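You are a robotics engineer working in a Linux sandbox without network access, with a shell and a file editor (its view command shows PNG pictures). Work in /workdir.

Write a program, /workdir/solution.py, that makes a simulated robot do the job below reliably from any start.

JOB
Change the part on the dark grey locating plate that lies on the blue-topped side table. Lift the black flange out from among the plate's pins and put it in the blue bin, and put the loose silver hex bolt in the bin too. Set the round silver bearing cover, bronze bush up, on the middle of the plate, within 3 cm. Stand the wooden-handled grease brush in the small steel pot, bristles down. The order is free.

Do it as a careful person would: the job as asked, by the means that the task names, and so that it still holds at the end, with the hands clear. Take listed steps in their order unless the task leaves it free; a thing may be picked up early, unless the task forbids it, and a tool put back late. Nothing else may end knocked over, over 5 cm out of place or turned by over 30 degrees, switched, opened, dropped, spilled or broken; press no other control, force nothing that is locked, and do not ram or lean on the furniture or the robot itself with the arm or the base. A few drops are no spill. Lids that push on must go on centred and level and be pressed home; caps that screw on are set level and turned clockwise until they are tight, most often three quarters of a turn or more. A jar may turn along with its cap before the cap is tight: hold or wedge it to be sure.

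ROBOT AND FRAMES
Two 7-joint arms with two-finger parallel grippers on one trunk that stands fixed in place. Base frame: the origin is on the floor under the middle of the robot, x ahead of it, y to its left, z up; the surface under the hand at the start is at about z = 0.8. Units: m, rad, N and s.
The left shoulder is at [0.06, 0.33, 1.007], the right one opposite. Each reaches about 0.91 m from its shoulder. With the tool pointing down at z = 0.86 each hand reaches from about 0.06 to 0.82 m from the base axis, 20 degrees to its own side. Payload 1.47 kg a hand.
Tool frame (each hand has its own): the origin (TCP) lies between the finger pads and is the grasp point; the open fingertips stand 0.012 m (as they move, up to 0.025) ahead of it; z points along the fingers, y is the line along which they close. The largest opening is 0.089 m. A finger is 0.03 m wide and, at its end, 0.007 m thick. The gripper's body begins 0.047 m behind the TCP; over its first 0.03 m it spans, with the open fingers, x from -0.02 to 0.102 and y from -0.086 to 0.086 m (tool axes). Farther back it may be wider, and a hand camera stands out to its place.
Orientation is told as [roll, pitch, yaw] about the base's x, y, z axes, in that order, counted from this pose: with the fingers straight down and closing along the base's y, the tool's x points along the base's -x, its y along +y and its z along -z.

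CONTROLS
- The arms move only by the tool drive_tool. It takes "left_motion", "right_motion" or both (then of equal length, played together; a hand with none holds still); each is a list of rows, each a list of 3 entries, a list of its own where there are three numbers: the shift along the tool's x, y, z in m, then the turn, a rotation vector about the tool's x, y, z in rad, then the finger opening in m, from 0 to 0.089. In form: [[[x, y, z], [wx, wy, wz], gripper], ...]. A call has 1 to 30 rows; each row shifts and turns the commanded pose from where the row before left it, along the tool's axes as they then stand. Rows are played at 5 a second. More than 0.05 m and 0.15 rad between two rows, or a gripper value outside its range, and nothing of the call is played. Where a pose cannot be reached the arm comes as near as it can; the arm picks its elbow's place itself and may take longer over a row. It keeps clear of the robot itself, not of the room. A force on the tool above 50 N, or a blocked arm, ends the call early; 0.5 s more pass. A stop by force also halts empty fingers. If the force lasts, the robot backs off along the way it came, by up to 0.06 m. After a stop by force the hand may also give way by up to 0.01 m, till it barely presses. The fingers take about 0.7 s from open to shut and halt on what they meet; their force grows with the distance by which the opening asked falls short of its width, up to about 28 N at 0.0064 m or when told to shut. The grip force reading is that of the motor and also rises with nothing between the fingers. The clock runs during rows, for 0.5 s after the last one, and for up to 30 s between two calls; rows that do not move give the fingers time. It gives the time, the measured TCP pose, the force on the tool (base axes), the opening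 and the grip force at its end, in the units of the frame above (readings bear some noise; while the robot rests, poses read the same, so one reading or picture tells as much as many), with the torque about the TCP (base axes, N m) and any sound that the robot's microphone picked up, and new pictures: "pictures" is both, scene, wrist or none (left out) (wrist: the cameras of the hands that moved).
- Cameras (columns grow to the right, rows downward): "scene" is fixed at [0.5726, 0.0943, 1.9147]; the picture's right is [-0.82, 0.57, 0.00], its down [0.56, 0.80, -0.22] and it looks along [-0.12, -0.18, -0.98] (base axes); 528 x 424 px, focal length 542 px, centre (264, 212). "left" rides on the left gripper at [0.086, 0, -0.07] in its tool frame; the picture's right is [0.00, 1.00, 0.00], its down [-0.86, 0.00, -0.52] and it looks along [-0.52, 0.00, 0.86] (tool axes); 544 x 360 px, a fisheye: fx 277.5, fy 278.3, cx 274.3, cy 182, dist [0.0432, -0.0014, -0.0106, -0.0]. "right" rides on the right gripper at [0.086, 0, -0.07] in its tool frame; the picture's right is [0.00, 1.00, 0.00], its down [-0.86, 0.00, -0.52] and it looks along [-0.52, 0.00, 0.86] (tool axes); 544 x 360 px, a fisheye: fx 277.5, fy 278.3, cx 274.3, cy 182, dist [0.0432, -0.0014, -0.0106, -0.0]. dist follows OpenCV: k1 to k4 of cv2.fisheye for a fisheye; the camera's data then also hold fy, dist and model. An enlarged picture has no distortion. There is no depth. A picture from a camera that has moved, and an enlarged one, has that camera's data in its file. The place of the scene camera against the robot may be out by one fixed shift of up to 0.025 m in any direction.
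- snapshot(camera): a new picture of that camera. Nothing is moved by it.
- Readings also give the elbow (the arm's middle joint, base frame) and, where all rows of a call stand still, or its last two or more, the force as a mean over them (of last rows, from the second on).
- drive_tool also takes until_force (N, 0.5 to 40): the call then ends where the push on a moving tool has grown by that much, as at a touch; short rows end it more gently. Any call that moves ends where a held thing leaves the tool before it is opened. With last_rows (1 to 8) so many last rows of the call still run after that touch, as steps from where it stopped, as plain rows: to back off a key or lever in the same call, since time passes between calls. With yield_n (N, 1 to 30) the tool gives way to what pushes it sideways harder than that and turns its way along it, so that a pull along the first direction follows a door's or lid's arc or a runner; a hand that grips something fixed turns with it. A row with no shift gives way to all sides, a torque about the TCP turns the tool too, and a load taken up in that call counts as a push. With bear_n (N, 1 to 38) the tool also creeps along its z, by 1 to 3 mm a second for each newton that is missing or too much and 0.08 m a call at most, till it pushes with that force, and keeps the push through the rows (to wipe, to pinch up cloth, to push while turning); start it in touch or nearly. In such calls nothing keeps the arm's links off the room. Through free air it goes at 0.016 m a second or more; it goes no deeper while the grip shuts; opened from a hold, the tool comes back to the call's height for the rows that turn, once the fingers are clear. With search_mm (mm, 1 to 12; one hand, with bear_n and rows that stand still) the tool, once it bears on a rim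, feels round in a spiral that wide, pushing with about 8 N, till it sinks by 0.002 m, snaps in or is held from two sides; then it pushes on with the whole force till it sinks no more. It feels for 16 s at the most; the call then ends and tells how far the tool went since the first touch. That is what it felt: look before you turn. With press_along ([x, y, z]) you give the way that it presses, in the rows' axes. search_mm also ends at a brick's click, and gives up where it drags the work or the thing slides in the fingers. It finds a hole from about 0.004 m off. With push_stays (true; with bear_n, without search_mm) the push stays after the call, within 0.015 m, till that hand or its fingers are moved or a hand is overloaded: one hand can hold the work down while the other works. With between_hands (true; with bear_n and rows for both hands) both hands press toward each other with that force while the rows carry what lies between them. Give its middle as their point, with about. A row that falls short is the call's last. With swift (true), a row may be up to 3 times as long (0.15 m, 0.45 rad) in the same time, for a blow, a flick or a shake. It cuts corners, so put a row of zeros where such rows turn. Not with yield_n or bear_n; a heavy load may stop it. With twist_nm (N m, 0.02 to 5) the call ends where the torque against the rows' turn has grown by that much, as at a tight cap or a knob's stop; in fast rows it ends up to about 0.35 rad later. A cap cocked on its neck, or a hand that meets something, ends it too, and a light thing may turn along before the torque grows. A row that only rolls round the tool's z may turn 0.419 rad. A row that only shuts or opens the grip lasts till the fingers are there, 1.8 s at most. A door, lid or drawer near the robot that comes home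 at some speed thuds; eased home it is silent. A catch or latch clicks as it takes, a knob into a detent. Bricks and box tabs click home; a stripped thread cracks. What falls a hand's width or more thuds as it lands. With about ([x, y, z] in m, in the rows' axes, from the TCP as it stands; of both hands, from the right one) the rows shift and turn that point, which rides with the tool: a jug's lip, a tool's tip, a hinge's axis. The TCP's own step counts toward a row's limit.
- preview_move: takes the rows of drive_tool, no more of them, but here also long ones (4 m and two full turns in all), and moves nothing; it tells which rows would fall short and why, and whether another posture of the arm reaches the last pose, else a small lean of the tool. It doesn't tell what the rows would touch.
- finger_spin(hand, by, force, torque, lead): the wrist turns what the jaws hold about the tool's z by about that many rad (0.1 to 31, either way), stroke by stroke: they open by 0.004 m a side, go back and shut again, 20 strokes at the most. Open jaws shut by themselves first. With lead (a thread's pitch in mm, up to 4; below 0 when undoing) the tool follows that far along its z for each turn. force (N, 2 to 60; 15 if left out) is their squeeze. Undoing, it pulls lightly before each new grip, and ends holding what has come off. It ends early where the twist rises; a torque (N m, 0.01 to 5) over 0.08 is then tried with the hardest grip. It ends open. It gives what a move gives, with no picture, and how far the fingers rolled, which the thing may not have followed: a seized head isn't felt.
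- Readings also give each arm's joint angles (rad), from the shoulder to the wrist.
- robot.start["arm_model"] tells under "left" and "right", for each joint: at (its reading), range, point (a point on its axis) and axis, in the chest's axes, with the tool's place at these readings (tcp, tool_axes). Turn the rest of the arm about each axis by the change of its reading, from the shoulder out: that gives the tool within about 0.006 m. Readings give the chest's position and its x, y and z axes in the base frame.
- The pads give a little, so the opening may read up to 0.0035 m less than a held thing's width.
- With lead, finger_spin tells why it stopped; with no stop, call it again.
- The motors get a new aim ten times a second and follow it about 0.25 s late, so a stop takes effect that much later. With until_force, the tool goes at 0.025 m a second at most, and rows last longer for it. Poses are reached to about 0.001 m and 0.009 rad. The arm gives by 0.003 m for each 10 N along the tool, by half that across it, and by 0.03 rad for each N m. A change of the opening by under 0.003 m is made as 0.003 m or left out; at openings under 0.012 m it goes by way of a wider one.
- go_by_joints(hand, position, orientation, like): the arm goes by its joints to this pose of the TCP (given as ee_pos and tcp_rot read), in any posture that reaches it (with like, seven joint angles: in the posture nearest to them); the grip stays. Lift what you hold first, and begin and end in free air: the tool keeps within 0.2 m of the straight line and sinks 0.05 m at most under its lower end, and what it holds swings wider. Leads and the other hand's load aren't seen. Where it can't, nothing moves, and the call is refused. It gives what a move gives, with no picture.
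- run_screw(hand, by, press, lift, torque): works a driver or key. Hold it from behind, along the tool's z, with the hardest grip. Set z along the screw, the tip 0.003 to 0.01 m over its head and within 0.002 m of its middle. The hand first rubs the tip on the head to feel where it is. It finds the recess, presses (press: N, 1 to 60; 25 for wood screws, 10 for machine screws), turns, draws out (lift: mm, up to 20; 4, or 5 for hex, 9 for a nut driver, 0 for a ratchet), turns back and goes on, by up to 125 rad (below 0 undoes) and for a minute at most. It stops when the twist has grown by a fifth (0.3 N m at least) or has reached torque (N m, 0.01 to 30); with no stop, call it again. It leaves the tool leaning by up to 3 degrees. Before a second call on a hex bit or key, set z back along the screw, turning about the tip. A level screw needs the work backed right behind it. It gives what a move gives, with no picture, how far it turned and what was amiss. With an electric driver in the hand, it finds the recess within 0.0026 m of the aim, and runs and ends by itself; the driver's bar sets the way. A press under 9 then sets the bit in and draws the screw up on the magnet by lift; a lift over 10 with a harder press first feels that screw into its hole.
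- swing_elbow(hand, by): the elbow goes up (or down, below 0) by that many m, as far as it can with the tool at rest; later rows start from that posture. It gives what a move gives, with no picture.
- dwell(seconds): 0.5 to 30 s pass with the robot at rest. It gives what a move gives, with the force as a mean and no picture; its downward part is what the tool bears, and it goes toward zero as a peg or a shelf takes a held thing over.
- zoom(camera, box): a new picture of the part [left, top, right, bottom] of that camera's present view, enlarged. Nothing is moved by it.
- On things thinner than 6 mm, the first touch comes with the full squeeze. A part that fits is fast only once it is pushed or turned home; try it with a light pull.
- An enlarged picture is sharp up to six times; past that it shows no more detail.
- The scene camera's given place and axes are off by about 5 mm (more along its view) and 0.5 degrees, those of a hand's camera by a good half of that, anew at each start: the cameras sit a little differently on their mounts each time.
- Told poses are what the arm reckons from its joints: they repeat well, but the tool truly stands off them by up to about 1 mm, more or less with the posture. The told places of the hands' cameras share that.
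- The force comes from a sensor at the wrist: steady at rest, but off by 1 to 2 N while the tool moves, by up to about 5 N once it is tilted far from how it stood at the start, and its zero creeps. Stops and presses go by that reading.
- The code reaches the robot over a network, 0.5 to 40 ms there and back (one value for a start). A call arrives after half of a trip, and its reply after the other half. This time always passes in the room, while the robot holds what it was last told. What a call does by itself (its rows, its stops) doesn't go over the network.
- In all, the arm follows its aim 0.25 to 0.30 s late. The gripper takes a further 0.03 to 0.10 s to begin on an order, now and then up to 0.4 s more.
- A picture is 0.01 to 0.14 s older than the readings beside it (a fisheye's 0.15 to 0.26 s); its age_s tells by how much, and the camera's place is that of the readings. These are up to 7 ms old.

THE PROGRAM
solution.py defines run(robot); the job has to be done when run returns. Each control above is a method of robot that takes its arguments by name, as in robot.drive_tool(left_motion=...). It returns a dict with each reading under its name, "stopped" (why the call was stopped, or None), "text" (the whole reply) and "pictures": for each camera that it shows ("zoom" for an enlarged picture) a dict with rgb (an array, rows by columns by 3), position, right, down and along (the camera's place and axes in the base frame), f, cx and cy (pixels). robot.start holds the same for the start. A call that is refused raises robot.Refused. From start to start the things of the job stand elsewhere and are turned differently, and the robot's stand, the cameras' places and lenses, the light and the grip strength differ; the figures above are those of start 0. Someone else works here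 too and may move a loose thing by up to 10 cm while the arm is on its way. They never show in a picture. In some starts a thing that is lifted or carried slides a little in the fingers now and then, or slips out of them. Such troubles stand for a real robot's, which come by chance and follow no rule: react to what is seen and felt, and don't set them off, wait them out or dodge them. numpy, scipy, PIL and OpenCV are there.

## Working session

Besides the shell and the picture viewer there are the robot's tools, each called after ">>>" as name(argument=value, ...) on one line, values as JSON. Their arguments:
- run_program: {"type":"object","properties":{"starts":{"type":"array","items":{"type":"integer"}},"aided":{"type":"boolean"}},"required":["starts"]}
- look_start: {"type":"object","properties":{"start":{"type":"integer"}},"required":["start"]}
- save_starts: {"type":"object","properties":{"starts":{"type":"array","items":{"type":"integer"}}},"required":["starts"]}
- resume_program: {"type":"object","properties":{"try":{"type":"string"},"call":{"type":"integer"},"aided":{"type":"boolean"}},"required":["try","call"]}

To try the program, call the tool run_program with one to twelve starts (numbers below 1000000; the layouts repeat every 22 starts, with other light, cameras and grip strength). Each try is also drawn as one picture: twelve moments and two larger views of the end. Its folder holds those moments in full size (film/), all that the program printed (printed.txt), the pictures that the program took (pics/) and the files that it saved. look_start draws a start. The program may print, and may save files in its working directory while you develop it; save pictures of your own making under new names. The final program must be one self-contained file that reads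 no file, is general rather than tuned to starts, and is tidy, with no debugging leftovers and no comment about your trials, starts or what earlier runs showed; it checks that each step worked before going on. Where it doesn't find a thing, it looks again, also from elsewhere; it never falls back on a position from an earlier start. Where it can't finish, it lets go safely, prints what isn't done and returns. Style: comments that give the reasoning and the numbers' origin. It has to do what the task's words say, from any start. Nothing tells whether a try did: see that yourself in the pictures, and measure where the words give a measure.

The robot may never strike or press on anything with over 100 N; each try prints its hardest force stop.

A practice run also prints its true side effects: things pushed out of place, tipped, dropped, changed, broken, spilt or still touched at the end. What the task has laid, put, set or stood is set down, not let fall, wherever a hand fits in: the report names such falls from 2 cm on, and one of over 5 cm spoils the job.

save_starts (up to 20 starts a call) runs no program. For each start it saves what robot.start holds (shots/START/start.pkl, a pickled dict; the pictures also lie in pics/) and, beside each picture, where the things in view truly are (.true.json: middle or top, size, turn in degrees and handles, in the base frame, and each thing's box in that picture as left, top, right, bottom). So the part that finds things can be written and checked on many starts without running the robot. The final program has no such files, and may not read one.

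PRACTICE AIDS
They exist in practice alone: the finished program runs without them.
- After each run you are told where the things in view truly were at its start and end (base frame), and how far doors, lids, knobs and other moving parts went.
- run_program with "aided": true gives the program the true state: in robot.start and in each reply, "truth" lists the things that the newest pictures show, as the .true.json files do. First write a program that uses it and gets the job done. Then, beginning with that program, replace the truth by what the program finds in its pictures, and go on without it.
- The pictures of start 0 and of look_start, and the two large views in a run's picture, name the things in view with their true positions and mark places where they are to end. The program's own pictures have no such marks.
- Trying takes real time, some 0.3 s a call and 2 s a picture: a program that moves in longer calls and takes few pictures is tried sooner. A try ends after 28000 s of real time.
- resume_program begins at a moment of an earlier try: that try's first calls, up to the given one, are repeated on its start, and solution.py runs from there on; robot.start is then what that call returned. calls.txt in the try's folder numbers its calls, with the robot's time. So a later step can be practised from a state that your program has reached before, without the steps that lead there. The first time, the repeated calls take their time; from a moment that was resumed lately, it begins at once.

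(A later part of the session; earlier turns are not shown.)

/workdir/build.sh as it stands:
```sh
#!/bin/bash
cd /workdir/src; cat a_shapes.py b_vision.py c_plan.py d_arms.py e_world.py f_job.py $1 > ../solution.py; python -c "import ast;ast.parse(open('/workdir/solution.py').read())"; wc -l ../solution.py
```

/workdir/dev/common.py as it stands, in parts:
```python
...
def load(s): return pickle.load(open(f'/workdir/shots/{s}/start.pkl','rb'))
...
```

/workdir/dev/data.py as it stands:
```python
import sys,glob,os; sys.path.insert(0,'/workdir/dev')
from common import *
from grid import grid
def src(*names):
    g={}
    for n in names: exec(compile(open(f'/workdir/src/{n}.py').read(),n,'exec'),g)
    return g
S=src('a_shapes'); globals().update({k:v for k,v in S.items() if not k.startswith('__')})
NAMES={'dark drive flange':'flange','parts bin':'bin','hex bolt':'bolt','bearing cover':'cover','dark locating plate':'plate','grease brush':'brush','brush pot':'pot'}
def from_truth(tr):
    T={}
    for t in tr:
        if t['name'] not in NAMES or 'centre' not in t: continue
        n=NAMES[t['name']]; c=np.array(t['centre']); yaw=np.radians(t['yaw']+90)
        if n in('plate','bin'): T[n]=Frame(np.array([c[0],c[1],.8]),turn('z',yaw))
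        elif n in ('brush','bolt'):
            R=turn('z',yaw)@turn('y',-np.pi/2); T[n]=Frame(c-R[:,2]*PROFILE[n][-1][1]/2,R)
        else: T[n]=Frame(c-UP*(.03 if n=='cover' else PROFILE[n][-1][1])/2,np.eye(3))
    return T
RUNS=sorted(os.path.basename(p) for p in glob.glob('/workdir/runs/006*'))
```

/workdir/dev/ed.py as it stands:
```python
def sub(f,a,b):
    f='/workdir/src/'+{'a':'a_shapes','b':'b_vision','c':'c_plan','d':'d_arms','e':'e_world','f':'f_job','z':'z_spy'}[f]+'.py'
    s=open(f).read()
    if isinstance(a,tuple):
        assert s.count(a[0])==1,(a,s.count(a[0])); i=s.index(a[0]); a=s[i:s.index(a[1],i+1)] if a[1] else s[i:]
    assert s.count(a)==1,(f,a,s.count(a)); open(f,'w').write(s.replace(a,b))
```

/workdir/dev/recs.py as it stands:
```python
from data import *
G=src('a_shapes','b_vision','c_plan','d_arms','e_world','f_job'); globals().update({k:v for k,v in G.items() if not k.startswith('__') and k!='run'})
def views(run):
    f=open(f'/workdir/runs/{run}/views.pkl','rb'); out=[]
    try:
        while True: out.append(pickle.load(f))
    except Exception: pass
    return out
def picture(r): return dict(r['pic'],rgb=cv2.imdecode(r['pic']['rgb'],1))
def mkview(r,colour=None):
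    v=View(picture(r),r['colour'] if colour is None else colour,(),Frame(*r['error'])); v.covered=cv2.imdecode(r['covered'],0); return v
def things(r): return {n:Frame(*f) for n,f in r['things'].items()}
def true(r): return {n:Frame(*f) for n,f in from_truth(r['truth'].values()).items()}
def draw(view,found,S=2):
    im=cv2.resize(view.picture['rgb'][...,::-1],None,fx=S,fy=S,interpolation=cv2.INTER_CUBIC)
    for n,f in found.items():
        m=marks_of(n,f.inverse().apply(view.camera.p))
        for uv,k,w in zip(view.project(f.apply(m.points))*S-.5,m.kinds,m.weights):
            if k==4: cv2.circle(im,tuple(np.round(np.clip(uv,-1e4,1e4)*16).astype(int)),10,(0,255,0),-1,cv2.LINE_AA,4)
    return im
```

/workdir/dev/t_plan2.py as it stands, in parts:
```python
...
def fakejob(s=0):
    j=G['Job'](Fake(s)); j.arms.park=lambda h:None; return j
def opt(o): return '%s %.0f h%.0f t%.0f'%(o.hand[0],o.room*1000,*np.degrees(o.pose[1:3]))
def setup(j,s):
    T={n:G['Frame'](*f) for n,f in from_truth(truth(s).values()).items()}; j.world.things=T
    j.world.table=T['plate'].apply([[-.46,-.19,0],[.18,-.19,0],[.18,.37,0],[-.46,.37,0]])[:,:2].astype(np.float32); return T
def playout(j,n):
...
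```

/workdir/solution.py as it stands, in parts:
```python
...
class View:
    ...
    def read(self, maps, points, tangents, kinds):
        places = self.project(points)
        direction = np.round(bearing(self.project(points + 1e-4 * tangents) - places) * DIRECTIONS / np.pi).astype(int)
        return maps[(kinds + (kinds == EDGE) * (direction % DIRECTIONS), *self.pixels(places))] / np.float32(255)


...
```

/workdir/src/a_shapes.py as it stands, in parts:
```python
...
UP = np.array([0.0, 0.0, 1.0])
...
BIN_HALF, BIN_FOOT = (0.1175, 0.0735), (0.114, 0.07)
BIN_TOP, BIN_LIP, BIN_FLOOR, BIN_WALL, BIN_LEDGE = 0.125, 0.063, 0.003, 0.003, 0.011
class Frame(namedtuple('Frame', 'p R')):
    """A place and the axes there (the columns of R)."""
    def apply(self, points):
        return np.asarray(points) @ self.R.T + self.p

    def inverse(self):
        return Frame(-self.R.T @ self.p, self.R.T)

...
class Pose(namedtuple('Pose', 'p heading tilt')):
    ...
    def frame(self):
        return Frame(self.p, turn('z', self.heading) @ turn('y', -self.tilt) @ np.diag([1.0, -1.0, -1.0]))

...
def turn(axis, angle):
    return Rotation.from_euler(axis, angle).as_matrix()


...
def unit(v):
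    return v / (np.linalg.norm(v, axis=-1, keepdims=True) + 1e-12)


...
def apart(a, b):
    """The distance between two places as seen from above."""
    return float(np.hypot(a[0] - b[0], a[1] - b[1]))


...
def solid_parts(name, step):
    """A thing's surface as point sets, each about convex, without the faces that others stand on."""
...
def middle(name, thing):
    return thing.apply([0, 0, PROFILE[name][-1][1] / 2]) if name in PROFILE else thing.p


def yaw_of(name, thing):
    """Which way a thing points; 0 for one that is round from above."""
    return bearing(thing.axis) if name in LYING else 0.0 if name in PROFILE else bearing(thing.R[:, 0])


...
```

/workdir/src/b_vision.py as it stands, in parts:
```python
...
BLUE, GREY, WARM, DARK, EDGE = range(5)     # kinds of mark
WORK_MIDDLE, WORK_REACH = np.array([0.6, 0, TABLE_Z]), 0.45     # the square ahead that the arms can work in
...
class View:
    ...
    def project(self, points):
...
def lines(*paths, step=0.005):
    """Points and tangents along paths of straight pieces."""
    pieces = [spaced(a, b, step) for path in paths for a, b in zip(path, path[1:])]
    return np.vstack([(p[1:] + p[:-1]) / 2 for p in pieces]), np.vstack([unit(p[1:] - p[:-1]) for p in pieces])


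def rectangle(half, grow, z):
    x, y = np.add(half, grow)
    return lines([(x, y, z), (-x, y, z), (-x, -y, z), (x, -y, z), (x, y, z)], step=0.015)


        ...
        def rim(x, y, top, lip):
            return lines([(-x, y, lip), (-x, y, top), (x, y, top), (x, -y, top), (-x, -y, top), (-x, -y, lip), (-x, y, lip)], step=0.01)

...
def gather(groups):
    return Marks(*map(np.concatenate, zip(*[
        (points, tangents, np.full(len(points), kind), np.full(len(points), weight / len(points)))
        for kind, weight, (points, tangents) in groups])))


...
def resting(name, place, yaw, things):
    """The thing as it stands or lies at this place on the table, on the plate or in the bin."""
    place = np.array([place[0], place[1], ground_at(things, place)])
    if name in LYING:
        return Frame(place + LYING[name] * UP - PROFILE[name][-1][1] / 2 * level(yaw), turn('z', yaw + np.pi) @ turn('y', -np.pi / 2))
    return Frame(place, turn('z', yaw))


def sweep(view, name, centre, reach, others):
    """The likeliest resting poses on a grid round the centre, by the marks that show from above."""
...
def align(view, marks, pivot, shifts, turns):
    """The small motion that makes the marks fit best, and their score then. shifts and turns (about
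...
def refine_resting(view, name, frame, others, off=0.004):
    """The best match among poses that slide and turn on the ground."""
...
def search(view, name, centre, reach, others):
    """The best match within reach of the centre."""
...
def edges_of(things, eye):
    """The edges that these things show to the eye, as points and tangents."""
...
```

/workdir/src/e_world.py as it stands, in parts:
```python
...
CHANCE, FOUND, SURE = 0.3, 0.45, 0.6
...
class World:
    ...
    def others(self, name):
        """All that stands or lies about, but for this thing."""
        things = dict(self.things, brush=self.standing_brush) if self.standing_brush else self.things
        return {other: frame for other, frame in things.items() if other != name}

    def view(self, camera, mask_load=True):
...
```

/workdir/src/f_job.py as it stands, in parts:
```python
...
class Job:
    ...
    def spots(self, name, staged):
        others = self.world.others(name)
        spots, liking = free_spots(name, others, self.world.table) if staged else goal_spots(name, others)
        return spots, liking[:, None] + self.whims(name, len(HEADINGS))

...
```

```bash
cd /workdir; sed -n '/^ 45 /,/^ 8[0-9] /p' runs/013_start112/log.txt | cut -c1-170; cd dev; cat > t_b5.py <<'E'
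from recs import *
R=[r for r in views('013_start112') if r['cam']=='scene']
r=R[1]; v=mkview(r); T=things(r); Tt=true(r); o={'plate':T['plate']}
ims=[]
for f in (T['bin'],Tt['bin']):
    m=refine_resting(v,'bin',f,o); print(m.fit,m.seen,m.frame.p,np.degrees(yaw_of('bin',m.frame)))
    u,w=(v.project(m.frame.p)*3).astype(int); ims.append(draw(v,{'bin':m.frame},3)[w-400:w+400,u-380:u+420])
for p,y in sweep(v,'bin',WORK_MIDDLE,WORK_REACH,o)[:5]:
    print(p.round(3),np.degrees(y),[round(refine_resting(v,'bin',resting('bin',p,y+e,{}),o).fit,3) for e in (0,np.pi)])
cv2.imwrite('../view/g.png',np.hstack(ims))
E
python t_b5.py
```

```text
 45  91.4 survey pla 2 bin 10/179deg!! fla 2 cov 3 pot 3 bru 4 bol 5 missing [] []
 46  91.4 PLAN flange  left room 20 h-20 t14 [0.714 0.146 0.854] -> left room 8 h-40 t14 [0.506 0.118 0.857]
 48 103.1 look left flange pla 2 bin 10/179deg!! fla 1 cov 2 pot 3 bru 4 bol 5
 50 107.1 look left flange pla 2 bin 10/179deg!! fla 0 cov 3 pot 3 bru 4 bol 5
 52 109.6 PLAN flange  left room 20 h-10 t14 [0.765 0.16  0.854] -> left room 8 h-40 t14 [0.506 0.118 0.857]
 54 111.7 look left flange pla 2 bin 10/179deg!! fla 0 cov 3 pot 3 bru 4 bol 5
 56 115.7 look left flange pla 2 bin 10/179deg!! fla 1 cov 3 pot 3 bru 4 bol 5
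 58 119.3 look left flange pla 2 bin 10/179deg!! fla 1 cov 3 pot 3 bru 4 bol 5
 61 124.6 look left None pla 2 bin 10/179deg!! cov 4 pot 3 bru 4 bol 5 *fla 1 [-0.011  0.     0.02 ] 0.0472
 62 124.6   put False left room 8 h-40 t13 [0.506 0.119 0.857]
 64 128.9 look left bin pla 2 bin 3 cov 2 pot 1 bru 3 bol 3 *fla 1 [-0.01   0.     0.019] 0.0472
 64 128.9   put False left room 4 h-40 t15 [0.512 0.116 0.857]
 66 135.8   follow bin None (360, 544, 3)
 70 135.8 look left bin pla 2 bin 3 cov 2 pot 1 bru 3 bol 3 *fla 1 [-0.01   0.     0.019] 0.0472
 71 140.0 stop stopped in row 11 (left hand): the force on the tool changed by as much as was asked; the  [([0.5125, 0.1171, 0.86], [0.0, -0.6, -9.0], 0.0468)]
 72 140.0   follow bin None (360, 544, 3)
 76 140.0 look left bin pla 2 bin 3 cov 2 pot 1 bru 3 bol 3 *fla 1 [-0.01   0.     0.019] 0.0468
 78 145.9 DONE flange
 85 153.0 survey pla 2 bin 3 fla 4 cov 2 pot 1 bru 3 bol 3 missing [] []Traceback (most recent call last):
  File "/workdir/dev/t_b5.py", line 3, in <module>
    r=R[1]; v=mkview(r); T=things(r); Tt=true(r); o={'plate':T['plate']}
                                                             ~^^^^^^^^^
KeyError: 'plate'
```

View /workdir/view/g.png

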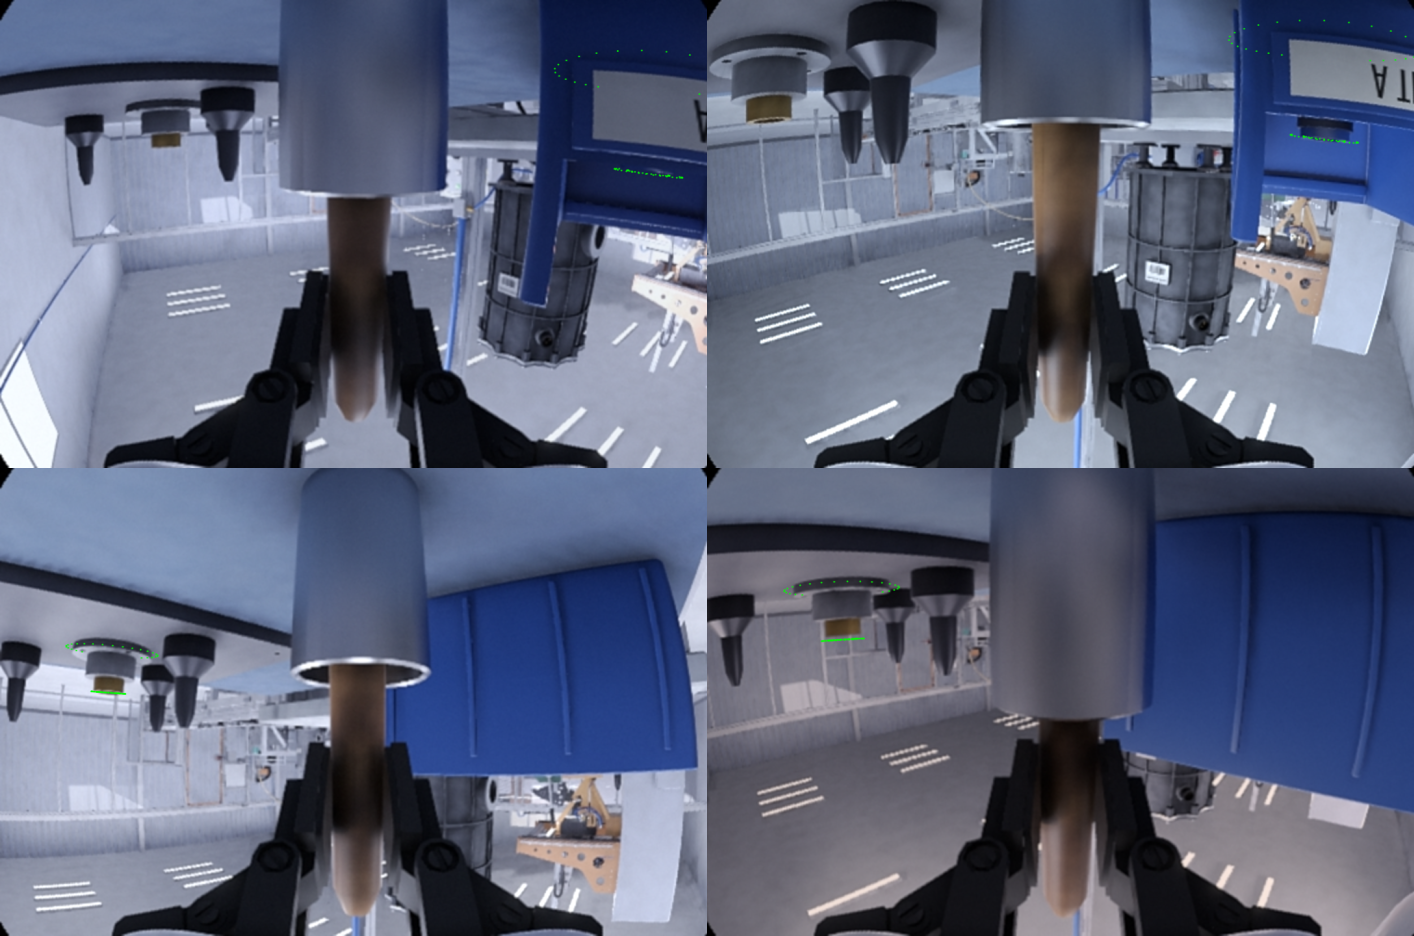

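```bash
cd /workdir/dev; sed -i 's/r=R\[1\]/r=R[2]/' t_b5.py; python t_b5.py && python -c "
import cv2; im=cv2.imread('../view/g.png'); cv2.imwrite('../view/g.png',cv2.resize(im,None,fx=.7,fy=.7,interpolation=cv2.INTER_AREA))"
```

```text
0.7320634128766781 0.9999999999999999 [0.47169599 0.12144789 0.8       ] 7.372006956338972
0.7190695017432238 1.0 [0.48284821 0.12316448 0.8       ] -172.59597574128026
[0.48  0.126 0.8  ] 185.0 [np.float64(0.734), np.float64(0.745)]
[ 0.702 -0.03   0.8  ] 90.0 [np.float64(0.359), np.float64(0.272)]
[0.744 0.006 0.8  ] 180.0 [np.float64(0.367), np.float64(0.322)]
[0.444 0.078 0.8  ] 100.0 [np.float64(0.322), np.float64(0.29)]
[ 0.402 -0.15   0.8  ] 270.0 [np.float64(0.245), np.float64(0.188)]
```

View /workdir/view/g.png

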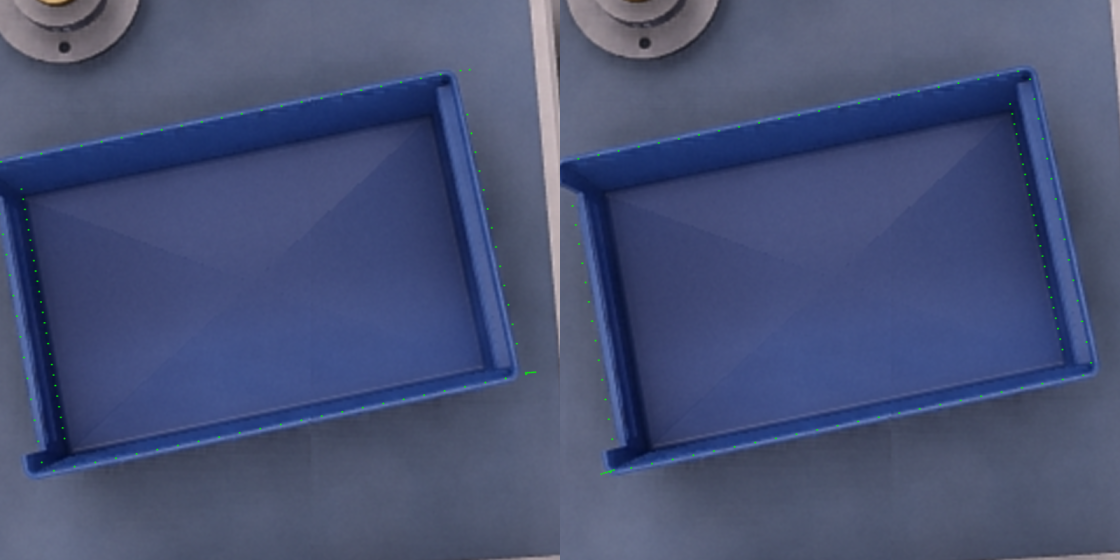

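```bash
cd /workdir/dev; cat > t_cal2.py <<'E'
from recs import *
runs=[r for r in sorted(os.listdir('../runs')) if r[:3] in ('011','012','013')]
def first(run):
    f=open(f'/workdir/runs/{run}/views.pkl','rb'); return [pickle.load(f) for _ in range(2)]
def cal(view,outline,guess,offs,k):
    motion=guess
    for off in offs:
        marks = gather([(EDGE, 1, (motion.apply(outline[0]), outline[1]))])
        shifts = off * view.camera.R.T * [[1], [1], [k]]
        if k>10:
            shifts[2]=(k-10)*off*unit(marks.points.mean(0)-view.camera.p)
        m,s = align(view, marks, marks.points.mean(0), shifts, [0.005 * UP]); motion=m@motion
    return view.camera.inverse() @ motion.inverse() @ view.camera, s
res=[]
for run in runs:
    a,b=first(run); ov=mkview(a); v=mkview(b); T=things(b); Tt=true(a); close={}
    for n,f in T.items():
        m=search(v,n,middle(n,f),.05,close)
        if m.fit>FOUND and m.seen>.5: close[n]=m.frame
    shift=np.median([middle(n,T[n])-middle(n,close[n]) for n in close],axis=0)
    row=[]
    for offs,k in (((.005,.002,.001),2),((.005,.002,.001),14),((.004,.003,.002,.001),16)):
        e,s=cal(ov,edges_of(close,ov.camera.p),Frame(shift,np.eye(3)),offs,k)
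        v2=mkview(dict(a,error=tuple(e)))
        errs=[apart(middle(n,refine_resting(v2,n,Tt[n],{o:f for o,f in Tt.items() if o!=n}).frame),middle(n,Tt[n]))*1000 for n in Tt]
        row+=[max(errs),np.mean(errs),s,e.p[2]*1000]
    hand=[apart(middle(n,close[n]),middle(n,Tt[n]))*1000 for n in close]
    res.append(row+[max(hand)])
    if max(row[0],row[4],row[8])>3.3: print(run,np.round(row,2),' '.join('%s %.0f'%(n[:3],e) for n,e in zip(close,hand)))
print(np.mean(res,0).round(3),np.max(res,0).round(2))
E
python t_cal2.py
```

```text
011_start27 [ 4.48  3.28  0.61 -4.49  4.53  3.3   0.61 -4.52  4.57  3.31  0.62 -4.53] pla 3 bin 2 fla 4 pot 4 bru 4 bol 3
011_start43 [  3.2    1.1    0.58 -10.73   3.04   1.04   0.58  -9.53   3.39   1.15
   0.57  -7.45] fla 9 cov 1 pot 0 bru 1 bol 0
011_start44 [  3.63   1.46   0.57 -16.44   3.81   1.49   0.57 -16.36   3.61   1.45
   0.57 -16.44] bin 1 fla 9 cov 1 pot 5 bru 1 bol 1Traceback (most recent call last):
  File "/workdir/dev/t_cal2.py", line 27, in <module>
    hand=[apart(middle(n,close[n]),middle(n,Tt[n]))*1000 for n in close]
                                            ~~^^^
KeyError: 'pot'
```

```bash
cd /workdir/dev; sed -i 's/for _ in range(2)\]/for _ in range(3)]/; s/a,b=first(run)/a,b,c=first(run)/; s/Tt=true(a)/Tt=true(c)/; s/\*1000 for n in close\]/*1000 if n in Tt else 0 for n in close]/; s/^res=\[\]/res=[]; np.set_printoptions(linewidth=200,suppress=True)/' t_cal2.py; python t_cal2.py
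```

```text
011_start27 [ 4.48  3.28  0.61 -4.49  4.53  3.3   0.61 -4.52  4.57  3.31  0.62 -4.53] pla 3 bin 2 fla 4 pot 4 bru 4 bol 3
011_start43 [  3.2    1.1    0.58 -10.73   3.04   1.04   0.58  -9.53   3.39   1.15   0.57  -7.45] fla 9 cov 1 pot 0 bru 1 bol 0
011_start44 [  3.63   1.46   0.57 -16.44   3.81   1.49   0.57 -16.36   3.61   1.45   0.57 -16.44] bin 1 fla 9 cov 1 pot 5 bru 1 bol 1
011_start47 [  5.04   3.21   0.65 -10.94   4.91   3.09   0.64 -10.88   4.82   3.06   0.65 -10.58] bin 2 cov 3 pot 3 bru 2 bol 3
011_start52 [ 3.3   1.79  0.68 -1.74  3.33  1.8   0.67 -1.7   3.35  1.81  0.68 -1.61] bin 4 cov 1 pot 1 bru 2 bol 2
011_start58 [  3.8    3.25   0.59 -17.73   3.85   3.26   0.59 -17.49   4.06   3.29   0.59 -17.54] bin 4 fla 9 cov 3 pot 1 bru 3 bol 3
011_start59 [  3.94   2.92   0.61 -20.05   3.9    2.94   0.61 -20.12   3.89   2.94   0.61 -19.96] bin 3 fla 7 cov 2 pot 2 bru 2 bol 2
011_start61 [  6.8    4.85   0.57 -10.73   6.82   4.84   0.57 -10.58   6.76   4.8    0.57 -10.47] bin 5 fla 8 cov 4 pot 3 bru 4 bol 4
012_start77 [4.6  2.58 0.59 7.09 3.75 2.4  0.58 6.71 3.58 2.32 0.58 6.46] bin 2 cov 2 pot 2 bru 1 bol 1
012_start78 [  3.18   1.39   0.58 -11.37   3.34   1.45   0.58 -11.34   3.15   1.44   0.58 -11.85] bin 2 fla 9 cov 1 pot 2 bru 1 bol 1
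012_start84 [4.91 3.11 0.64 2.   4.93 3.13 0.64 1.96 4.88 3.09 0.64 1.93] bin 5 cov 1 pot 3 bru 1 bol 3
013_start110 [  3.92   2.47   0.6  -27.55   3.92   2.59   0.6  -28.     3.87   2.5    0.6  -27.71] bin 1 fla 9 cov 2 bru 2 bol 1
013_start112 [  5.08   3.04   0.62 -25.68   5.06   3.07   0.62 -25.4    5.07   3.09   0.62 -25.37] bin 4 fla 7 cov 3 pot 3 bru 4 bol 5
013_start115 [ 3.89  2.42  0.51 -9.56  4.13  2.45  0.51 -9.56  2.97  2.26  0.51 -9.54] bin 3 fla 11 pot 2 bru 2 bol 2
013_start116 [ 4.54  1.76  0.58 -7.61  4.47  1.76  0.58 -7.47  4.53  1.78  0.58 -7.74] bin 4 fla 8 cov 1 pot 0 bru 1 bol 1
013_start117 [5.4  3.68 0.57 5.64 5.4  3.59 0.56 5.99 5.36 3.63 0.56 6.02] bin 4 fla 8 cov 4 pot 4 bru 5 bol 5
013_start119 [ 7.76  5.95  0.63 -7.5   7.73  6.2   0.62 -6.23  6.44  5.32  0.64  3.93] bin 4 cov 7 pot 4 bru 6 bol 4
[ 3.348  2.138  0.616 -7.919  3.381  2.156  0.616 -7.834  3.323  2.125  0.616 -7.51   5.107] [ 7.76  5.95  0.71 12.52  7.73  6.2   0.7  11.66  6.76  5.32  0.7  11.69 11.72]
```

```bash
cd /workdir/dev; cat > t_ears.py <<'E'
from recs import *
runs=[r for r in sorted(os.listdir('../runs')) if r[:3] in ('011','012','013')]
res=[]
for run in runs:
    f=open(f'/workdir/runs/{run}/views.pkl','rb'); c=[pickle.load(f) for _ in range(3)][2]
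    v=mkview(c); T=true(c); b=T['bin']
    fit=[refine_resting(v,'bin',refine_resting(v,'bin',Frame(b.p,b.R@turn('z',e)),{}).frame,{},.002).fit for e in (0,np.pi)]
    res.append(fit)
res=np.array(res); d=res[:,0]-res[:,1]; print('fit',res[:,0].mean().round(3),res[:,0].min().round(3),'margins',np.sort(d)[:12].round(3),[runs[i][9:] for i in np.argsort(d)[:5]])
E
python t_ears.py; python - <<'E'
from ed import sub
sub('b',("        def rim(x, y, top, lip):","    if name == 'flange':"),'''        def rim(x, y):
            return lines([(-x, y, lip), (-x, y, top), (x, y, top), (x, -y, top), (-x, -y, top), (-x, -y, lip), (-x, y, lip)],
                         step=0.01)

        def ears(*path):
            """The side walls' front ends, which tell front from back when seen from straight above."""
            return lines(*[[(a - x, side * (y - b), top) for a, b in path] for side in (1, -1)], step=0.002)

        ledge = lines([(x - BIN_LEDGE, side * (y - BIN_LEDGE), top - BIN_LEDGE) for side in (1, -1)])
        return [(EDGE, 5, rim(x, y)), (EDGE, 1, ledge), (EDGE, 1, ears((0, 0.002), (0, BIN_LEDGE))),
                (EDGE, 2, rectangle(BIN_FOOT, 0, 0)), (EDGE, 1, rectangle(BIN_FOOT, -0.002, BIN_FLOOR)),
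                (BLUE, 3, rim(x - 0.003, y - 0.003)), (BLUE, 1, ears((0.002, 0.003), (0.002, 0.009))),
                (BLUE, 1, rectangle(BIN_FOOT, -0.015, BIN_FLOOR)),
                (BLUE, -3, rim(x + 0.008, y + 0.008)), (BLUE, -3, rectangle(BIN_FOOT, 0.012, 0))]
''')
E
python t_ears.py
```

```text
fit 0.745 0.63 margins [-0.015 -0.002  0.009  0.014  0.023  0.029  0.031  0.031  0.031  0.039
  0.056  0.065] ['112', '78', '70', '119', '58']
fit 0.735 0.611 margins [0.04  0.043 0.05  0.056 0.064 0.073 0.074 0.076 0.077 0.082 0.083 0.083] ['82', '58', '118', '61', '116']
```

```bash
cd /workdir/dev; cat t_mc.py; sed -n 1,40p t_plan2.py
```

```text
from t_plan2 import *
from scipy.spatial import cKDTree
from collections import Counter
g=G; j=fakejob(); rng=np.random.default_rng(int(sys.argv[2]) if len(sys.argv)>2 else 0); name=sys.argv[1]; C=Counter(); bad=[]
def pts(n,f): return f.apply(np.vstack(solid_parts(n,.005)))[:,:2]
for it in range(150):
    s=rng.integers(22); T=setup(j,s)
    if len(T)<7: continue
    f=T[name]; T.pop('flange') if name!='flange' else 0
    c=g['middle'](name,f)+rng.uniform(0,.1)*level(rng.uniform(0,7))
    T[name]=g['resting'](name,c,g['yaw_of'](name,f)+(rng.uniform(0,7) if name=='bolt' else rng.normal(0,.4)),{})
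    O=j.world.others(name); P=pts(name,T[name])
    gaps={n:cKDTree(pts(n,x)).query(P)[0].min() for n,x in O.items()}
    if min(gaps.values())<.003 or g['ground_at'](O,P).max()>.8 or c[0]<.26 or c[1]<-.24: continue
    H=g['HeightMap'](O); best=0
    for grip in g['grips'](name,T[name],T):
        r=g['rank'](j.arms.shoulders,H,np.vstack(g['hand_parts'](grip.enter,.004)),grip.tilt,grip.places,grip.headings,grip.liking)
        if r: best=max(best,max(o.room for o in r))
    C[round(best*1000)]+=1
    if best<.003: n=min(gaps,key=gaps.get); bad.append((int(s),n,round(gaps[n]*1000),round(best*1000)))
print(sorted(C.items())); print(bad)
from data import *
import time
G=src('a_shapes','b_vision','c_plan','d_arms','e_world','f_job')
class Fake:
    Refused=KeyError
    def __init__(s,n): s.start=load(n)
    def preview_move(s,**k): return {'text':''}
def fakejob(s=0):
    j=G['Job'](Fake(s)); j.arms.park=lambda h:None; return j
def opt(o): return '%s %.0f h%.0f t%.0f'%(o.hand[0],o.room*1000,*np.degrees(o.pose[1:3]))
def setup(j,s):
    T={n:G['Frame'](*f) for n,f in from_truth(truth(s).values()).items()}; j.world.things=T
    j.world.table=T['plate'].apply([[-.46,-.19,0],[.18,-.19,0],[.18,.37,0],[-.46,.37,0]])[:,:2].astype(np.float32); return T
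def playout(j,n):
    T=j.world.things; o=[]; j.staged=set()
    for k in range(3):
        try: p=j.plan(n)
        except G['Setback']: o.append(n+' NOPLAN'); break
        o.append('%s%s %s>%s'%(n[:3],'*' if p.staged else '',opt(p.pick),opt(p.put)[2:])); T[n]=p.put.pose.frame@G['as_gripped'](n,p.pick.pose.frame,T[n])
        if not p.staged:
            if n in('flange','bolt'): o[-1]+=' x%.0f'%(1000*T['bin'].inverse().apply(G['middle'](n,T[n]))[0])
            break
        j.staged.add(n)
    return o
if __name__=='__main__':
    j=fakejob()
    for s in range(22):
        setup(j,s); t0=time.time()
        if len(j.world.things)<7: setup(j,s+22)
        if len(j.world.things)<7: print(s,'incomplete'); continue
        print(s,' | '.join(x for n in ('flange','bolt') for x in playout(j,n)),'%.0fs'%(time.time()-t0))
```

```bash
cd /workdir/dev; cat > t_mc2.py <<'E'
from t_plan2 import *
from scipy.spatial import cKDTree
import re
g=G; j=fakejob(); rng=np.random.default_rng(int(sys.argv[1]))
def pts(n,f): return f.apply(np.vstack(solid_parts(n,.005)))[:,:2]
def gaps(T): return {(a,b):cKDTree(pts(a,T[a])).query(pts(b,T[b]))[0].min() for a in ('bin','cover','pot') for b in T if a!=b}
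L=[]
for s in range(22):
    T=setup(j,s)
    if len(T)<7 and s+22<40: T=setup(j,s+22)
    if len(T)==7: L.append(dict(T))
if sys.argv[1]=='0':
    for n in ('bin','cover','pot'):
        P=np.array([T[n].p-T['plate'].p for T in L]); print(n,P.min(0).round(2),P.max(0).round(2))
    Gs=[gaps(T) for T in L]; print({k:round(min(x[k] for x in Gs)*1000) for k in Gs[0]})
n=0;t0=time.time()
while time.time()-t0<500:
    T=setup(j,0); d=np.array([rng.choice([0,.05,.1]),rng.choice([-.05,0,.05]),0])
    for k in T: T[k]=T[k]._replace(p=T[k].p+d)
    j.world.table=j.world.table+d[:2].astype(np.float32)
    for k in ('bin','cover','pot'):
        o=L[rng.integers(len(L))]; T[k]=g['resting'](k,o[k].p-o['plate'].p+T['plate'].p+rng.normal(0,.03,3),rng.uniform(0,7),{})
    if min(gaps(T).values())<.02 or any(g['ground_at']({o:T[o] for o in('plate','bin') if o!=k},pts(k,T[k])).max()>.8 for k in('bin','cover','pot','bolt')): continue
    if any(g['depth_within'](j.world.table,p)<-.01 for k in('bin','cover','pot') for p in pts(k,T[k])[::50]): continue
    T0=dict(T); n+=1; o=[x for k in ('flange','bolt','cover','brush') for x in playout(j,k)]
    s=' | '.join(o)
    if 'NOPLAN' in s or len(o)>6 or re.search(r'[ >][24] h',s):
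        print(n,d,s,flush=True); pickle.dump(({k:tuple(f) for k,f in T0.items()},j.world.table),open(f'/tmp/mc_{sys.argv[1]}_{n}.pkl','wb'))
print('layouts',n)
E
python t_mc2.py 0 > /tmp/mc0.txt & python t_mc2.py 1 > /tmp/mc1.txt; wait; cut -c1-260 /tmp/mc0.txt /tmp/mc1.txt | head -40; tail -qn1 /tmp/mc?.txt
```

```text
bin [-0.38  0.15  0.  ] [-0.16  0.32  0.  ]
cover [-0.38 -0.18 -0.  ] [-0.2   0.05 -0.  ]
pot [-0.44 -0.15 -0.  ] [-0.17  0.1  -0.  ]
{('bin', 'flange'): 163, ('bin', 'bolt'): 29, ('bin', 'cover'): 61, ('bin', 'plate'): 101, ('bin', 'brush'): 174, ('bin', 'pot'): 37, ('cover', 'flange'): 115, ('cover', 'bin'): 61, ('cover', 'bolt'): 47, ('cover', 'plate'): 59, ('cover', 'brush'): 19, ('cover
33 [ 0.1  -0.05  0.  ] fla* r 10 h20 t34>4 h-60 t34 | fla l 20 h-20 t8>8 h-40 t8 x38 | bol l 20 h180 t0>10 h0 t0 x-70 | cov r 20 h10 t42>10 h40 t42 | bru l 20 h360 t20>20 h-140 t-70
36 [0.1 0.  0. ] flange NOPLAN | bol l 20 h360 t0>10 h40 t0 x-63 | cov* r 20 h30 t10>20 h30 t10 | cov* r 20 h30 t10>20 h30 t10 | cov* r 20 h30 t10>20 h30 t10 | bru l 20 h360 t30>20 h-150 t-60
42 [0.1  0.05 0.  ] fla* r 14 h50 t50>4 h30 t50 | fla l 20 h-40 t8>8 h30 t8 x38 | bol l 20 h180 t0>10 h-90 t0 x-70 | cov r 20 h20 t42>8 h10 t42 | bru l 20 h360 t40>20 h-130 t-50
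layouts 74
layouts 72
layouts 74
layouts 72
```

```bash
cd /workdir/dev; cat > t_case.py <<'E'
from t_plan2 import *
g=G; j=fakejob()
for c in ('0_36','0_33','0_42'):
    T,tab=pickle.load(open(f'/tmp/mc_{c}.pkl','rb')); T={k:g['Frame'](*f) for k,f in T.items()}; j.world.things=T; j.world.table=tab
    print({k:f.p[:2].round(2) for k,f in T.items()})
    H=g['HeightMap'](j.world.others('flange'))
    print(j.spots('flange',True)[0][:,:2].round(2).tolist()[:30])
    for grip in g['grips']('flange',T['flange'],T):
        r=g['rank'](j.arms.shoulders,H,np.vstack(g['hand_parts'](grip.enter,.004)),grip.tilt,grip.places,grip.headings,grip.liking)
        if r: print(len(r),opt(r[0]))
E
python t_case.py
```

```text
{'flange': array([ 0.83, -0.05]), 'bin': array([0.53, 0.17]), 'bolt': array([ 0.45, -0.01]), 'cover': array([ 0.54, -0.1 ]), 'plate': array([ 0.83, -0.05]), 'brush': array([ 0.49, -0.16]), 'pot': array([ 0.63, -0.07])}
[[0.75, 0.2], [0.75, 0.22], [0.74, 0.2], [0.62, 0.01], [0.5, -0.03], [0.75, 0.24], [0.6, -0.01], [0.74, 0.22], [0.48, -0.05], [0.58, -0.02], [0.48, -0.03], [0.51, -0.03], [0.62, -0.01], [0.45, -0.06], [0.46, -0.06], [0.45, -0.08], [0.5, -0.05], [0.57, -0.03], [0.46, -0.05], [0.74, 0.24], [0.45, -0.09], [0.48, -0.06], [0.6, -0.02], [0.55, -0.03], [0.46, -0.08]]
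7 r 14 h50 t42
5 r 14 h50 t50
{'flange': array([ 0.83, -0.1 ]), 'bin': array([0.54, 0.14]), 'bolt': array([ 0.45, -0.06]), 'cover': array([ 0.6 , -0.26]), 'plate': array([ 0.83, -0.1 ]), 'brush': array([ 0.49, -0.2 ]), 'pot': array([ 0.55, -0.09])}
[[0.75, 0.15], [0.62, -0.02], [0.75, 0.16], [0.51, -0.02], [0.5, -0.02], [0.6, -0.02], [0.75, 0.18], [0.62, -0.03], [0.52, -0.02], [0.5, -0.03], [0.58, -0.02], [0.62, -0.15], [0.75, 0.19], [0.46, -0.12], [0.5, -0.05], [0.54, -0.02], [0.51, -0.03], [0.48, -0.12], [0.57, -0.02], [0.5, -0.14], [0.55, -0.17], [0.6, -0.15], [0.48, -0.14], [0.54, -0.17], [0.55, -0.02]]
5 r 10 h20 t34
7 r 14 h50 t42
5 r 14 h50 t50
{'flange': array([0.83, 0.  ]), 'bin': array([0.54, 0.24]), 'bolt': array([0.45, 0.04]), 'cover': array([ 0.66, -0.13]), 'plate': array([0.83, 0.  ]), 'brush': array([ 0.49, -0.1 ]), 'pot': array([0.55, 0.01])}
[[0.72, 0.25], [0.74, 0.25], [0.75, 0.25], [0.74, 0.26], [0.72, 0.26], [0.75, 0.26], [0.7, 0.25], [0.74, 0.28], [0.75, 0.28], [0.55, -0.08], [0.46, -0.02], [0.48, -0.03], [0.46, -0.03], [0.72, 0.28], [0.58, -0.06], [0.7, 0.26], [0.57, -0.08], [0.62, -0.03], [0.5, -0.05], [0.6, -0.05], [0.48, -0.02], [0.55, -0.09], [0.62, 0.04], [0.57, -0.06], [0.45, -0.03]]
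5 r 10 h40 t42
5 r 14 h50 t50
```

```bash
cd /workdir; ./build.sh; cat > dev/lint.py <<'E'
import ast,re,collections
s=open('/workdir/solution.py').read(); t=ast.parse(s)
loads=collections.Counter(n.id for n in ast.walk(t) if isinstance(n,ast.Name) and isinstance(n.ctx,ast.Load))
attrs=collections.Counter(n.attr for n in ast.walk(t) if isinstance(n,ast.Attribute) and isinstance(n.ctx,ast.Load))
for n in t.body:
    names=[n.name] if isinstance(n,(ast.FunctionDef,ast.ClassDef)) else [a.asname or a.name for a in n.names] if isinstance(n,(ast.Import,ast.ImportFrom)) else [x.id for x in ast.walk(n) if isinstance(x,ast.Name) and isinstance(x.ctx,ast.Store)]
    for x in names:
        if not loads[x] and x!='run': print('unused',x)
    if isinstance(n,ast.ClassDef):
        for m in n.body:
            if isinstance(m,ast.FunctionDef) and not attrs[m.name] and not m.name.startswith('__'): print('unused method',m.name)
top={n.name for n in t.body if isinstance(n,(ast.FunctionDef,ast.ClassDef))}
for f in ast.walk(t):
    if isinstance(f,ast.FunctionDef):
        L={n.id for n in ast.walk(f) if isinstance(n,ast.Name) and isinstance(n.ctx,ast.Load)}
        St={n.id for n in ast.walk(f) if isinstance(n,ast.Name) and isinstance(n.ctx,ast.Store)}|{a.arg for a in f.args.args}
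        for x in St-L-{'_','self'}: print('unused local',f.name,x)
        for x in St&top: print('shadows',f.name,x)
print('long',[(i+1,len(l)) for i,l in enumerate(s.split('\n')) if len(l)>120])
print('blank runs',[s[:m.start()].count('\n') for m in re.finditer(r'\n\n\n\n',s)], 'trailing',len(re.findall(r' \n',s)))
E
python dev/lint.py
```

```text
1445 ../solution.py
unused method force
shadows follow ramp
unused local let_go name
long [(219, 121), (350, 127), (352, 123), (357, 125), (385, 125), (386, 138), (451, 126), (452, 123), (461, 134), (467, 125), (579, 126), (598, 122), (636, 128), (725, 127), (779, 125), (780, 128), (1000, 128), (1006, 129), (1122, 125), (1144, 121), (1145, 121), (1253, 141), (1270, 134), (1316, 127), (1325, 122), (1327, 146), (1332, 124), (1370, 124)]
blank runs [206, 943] trailing 0
```

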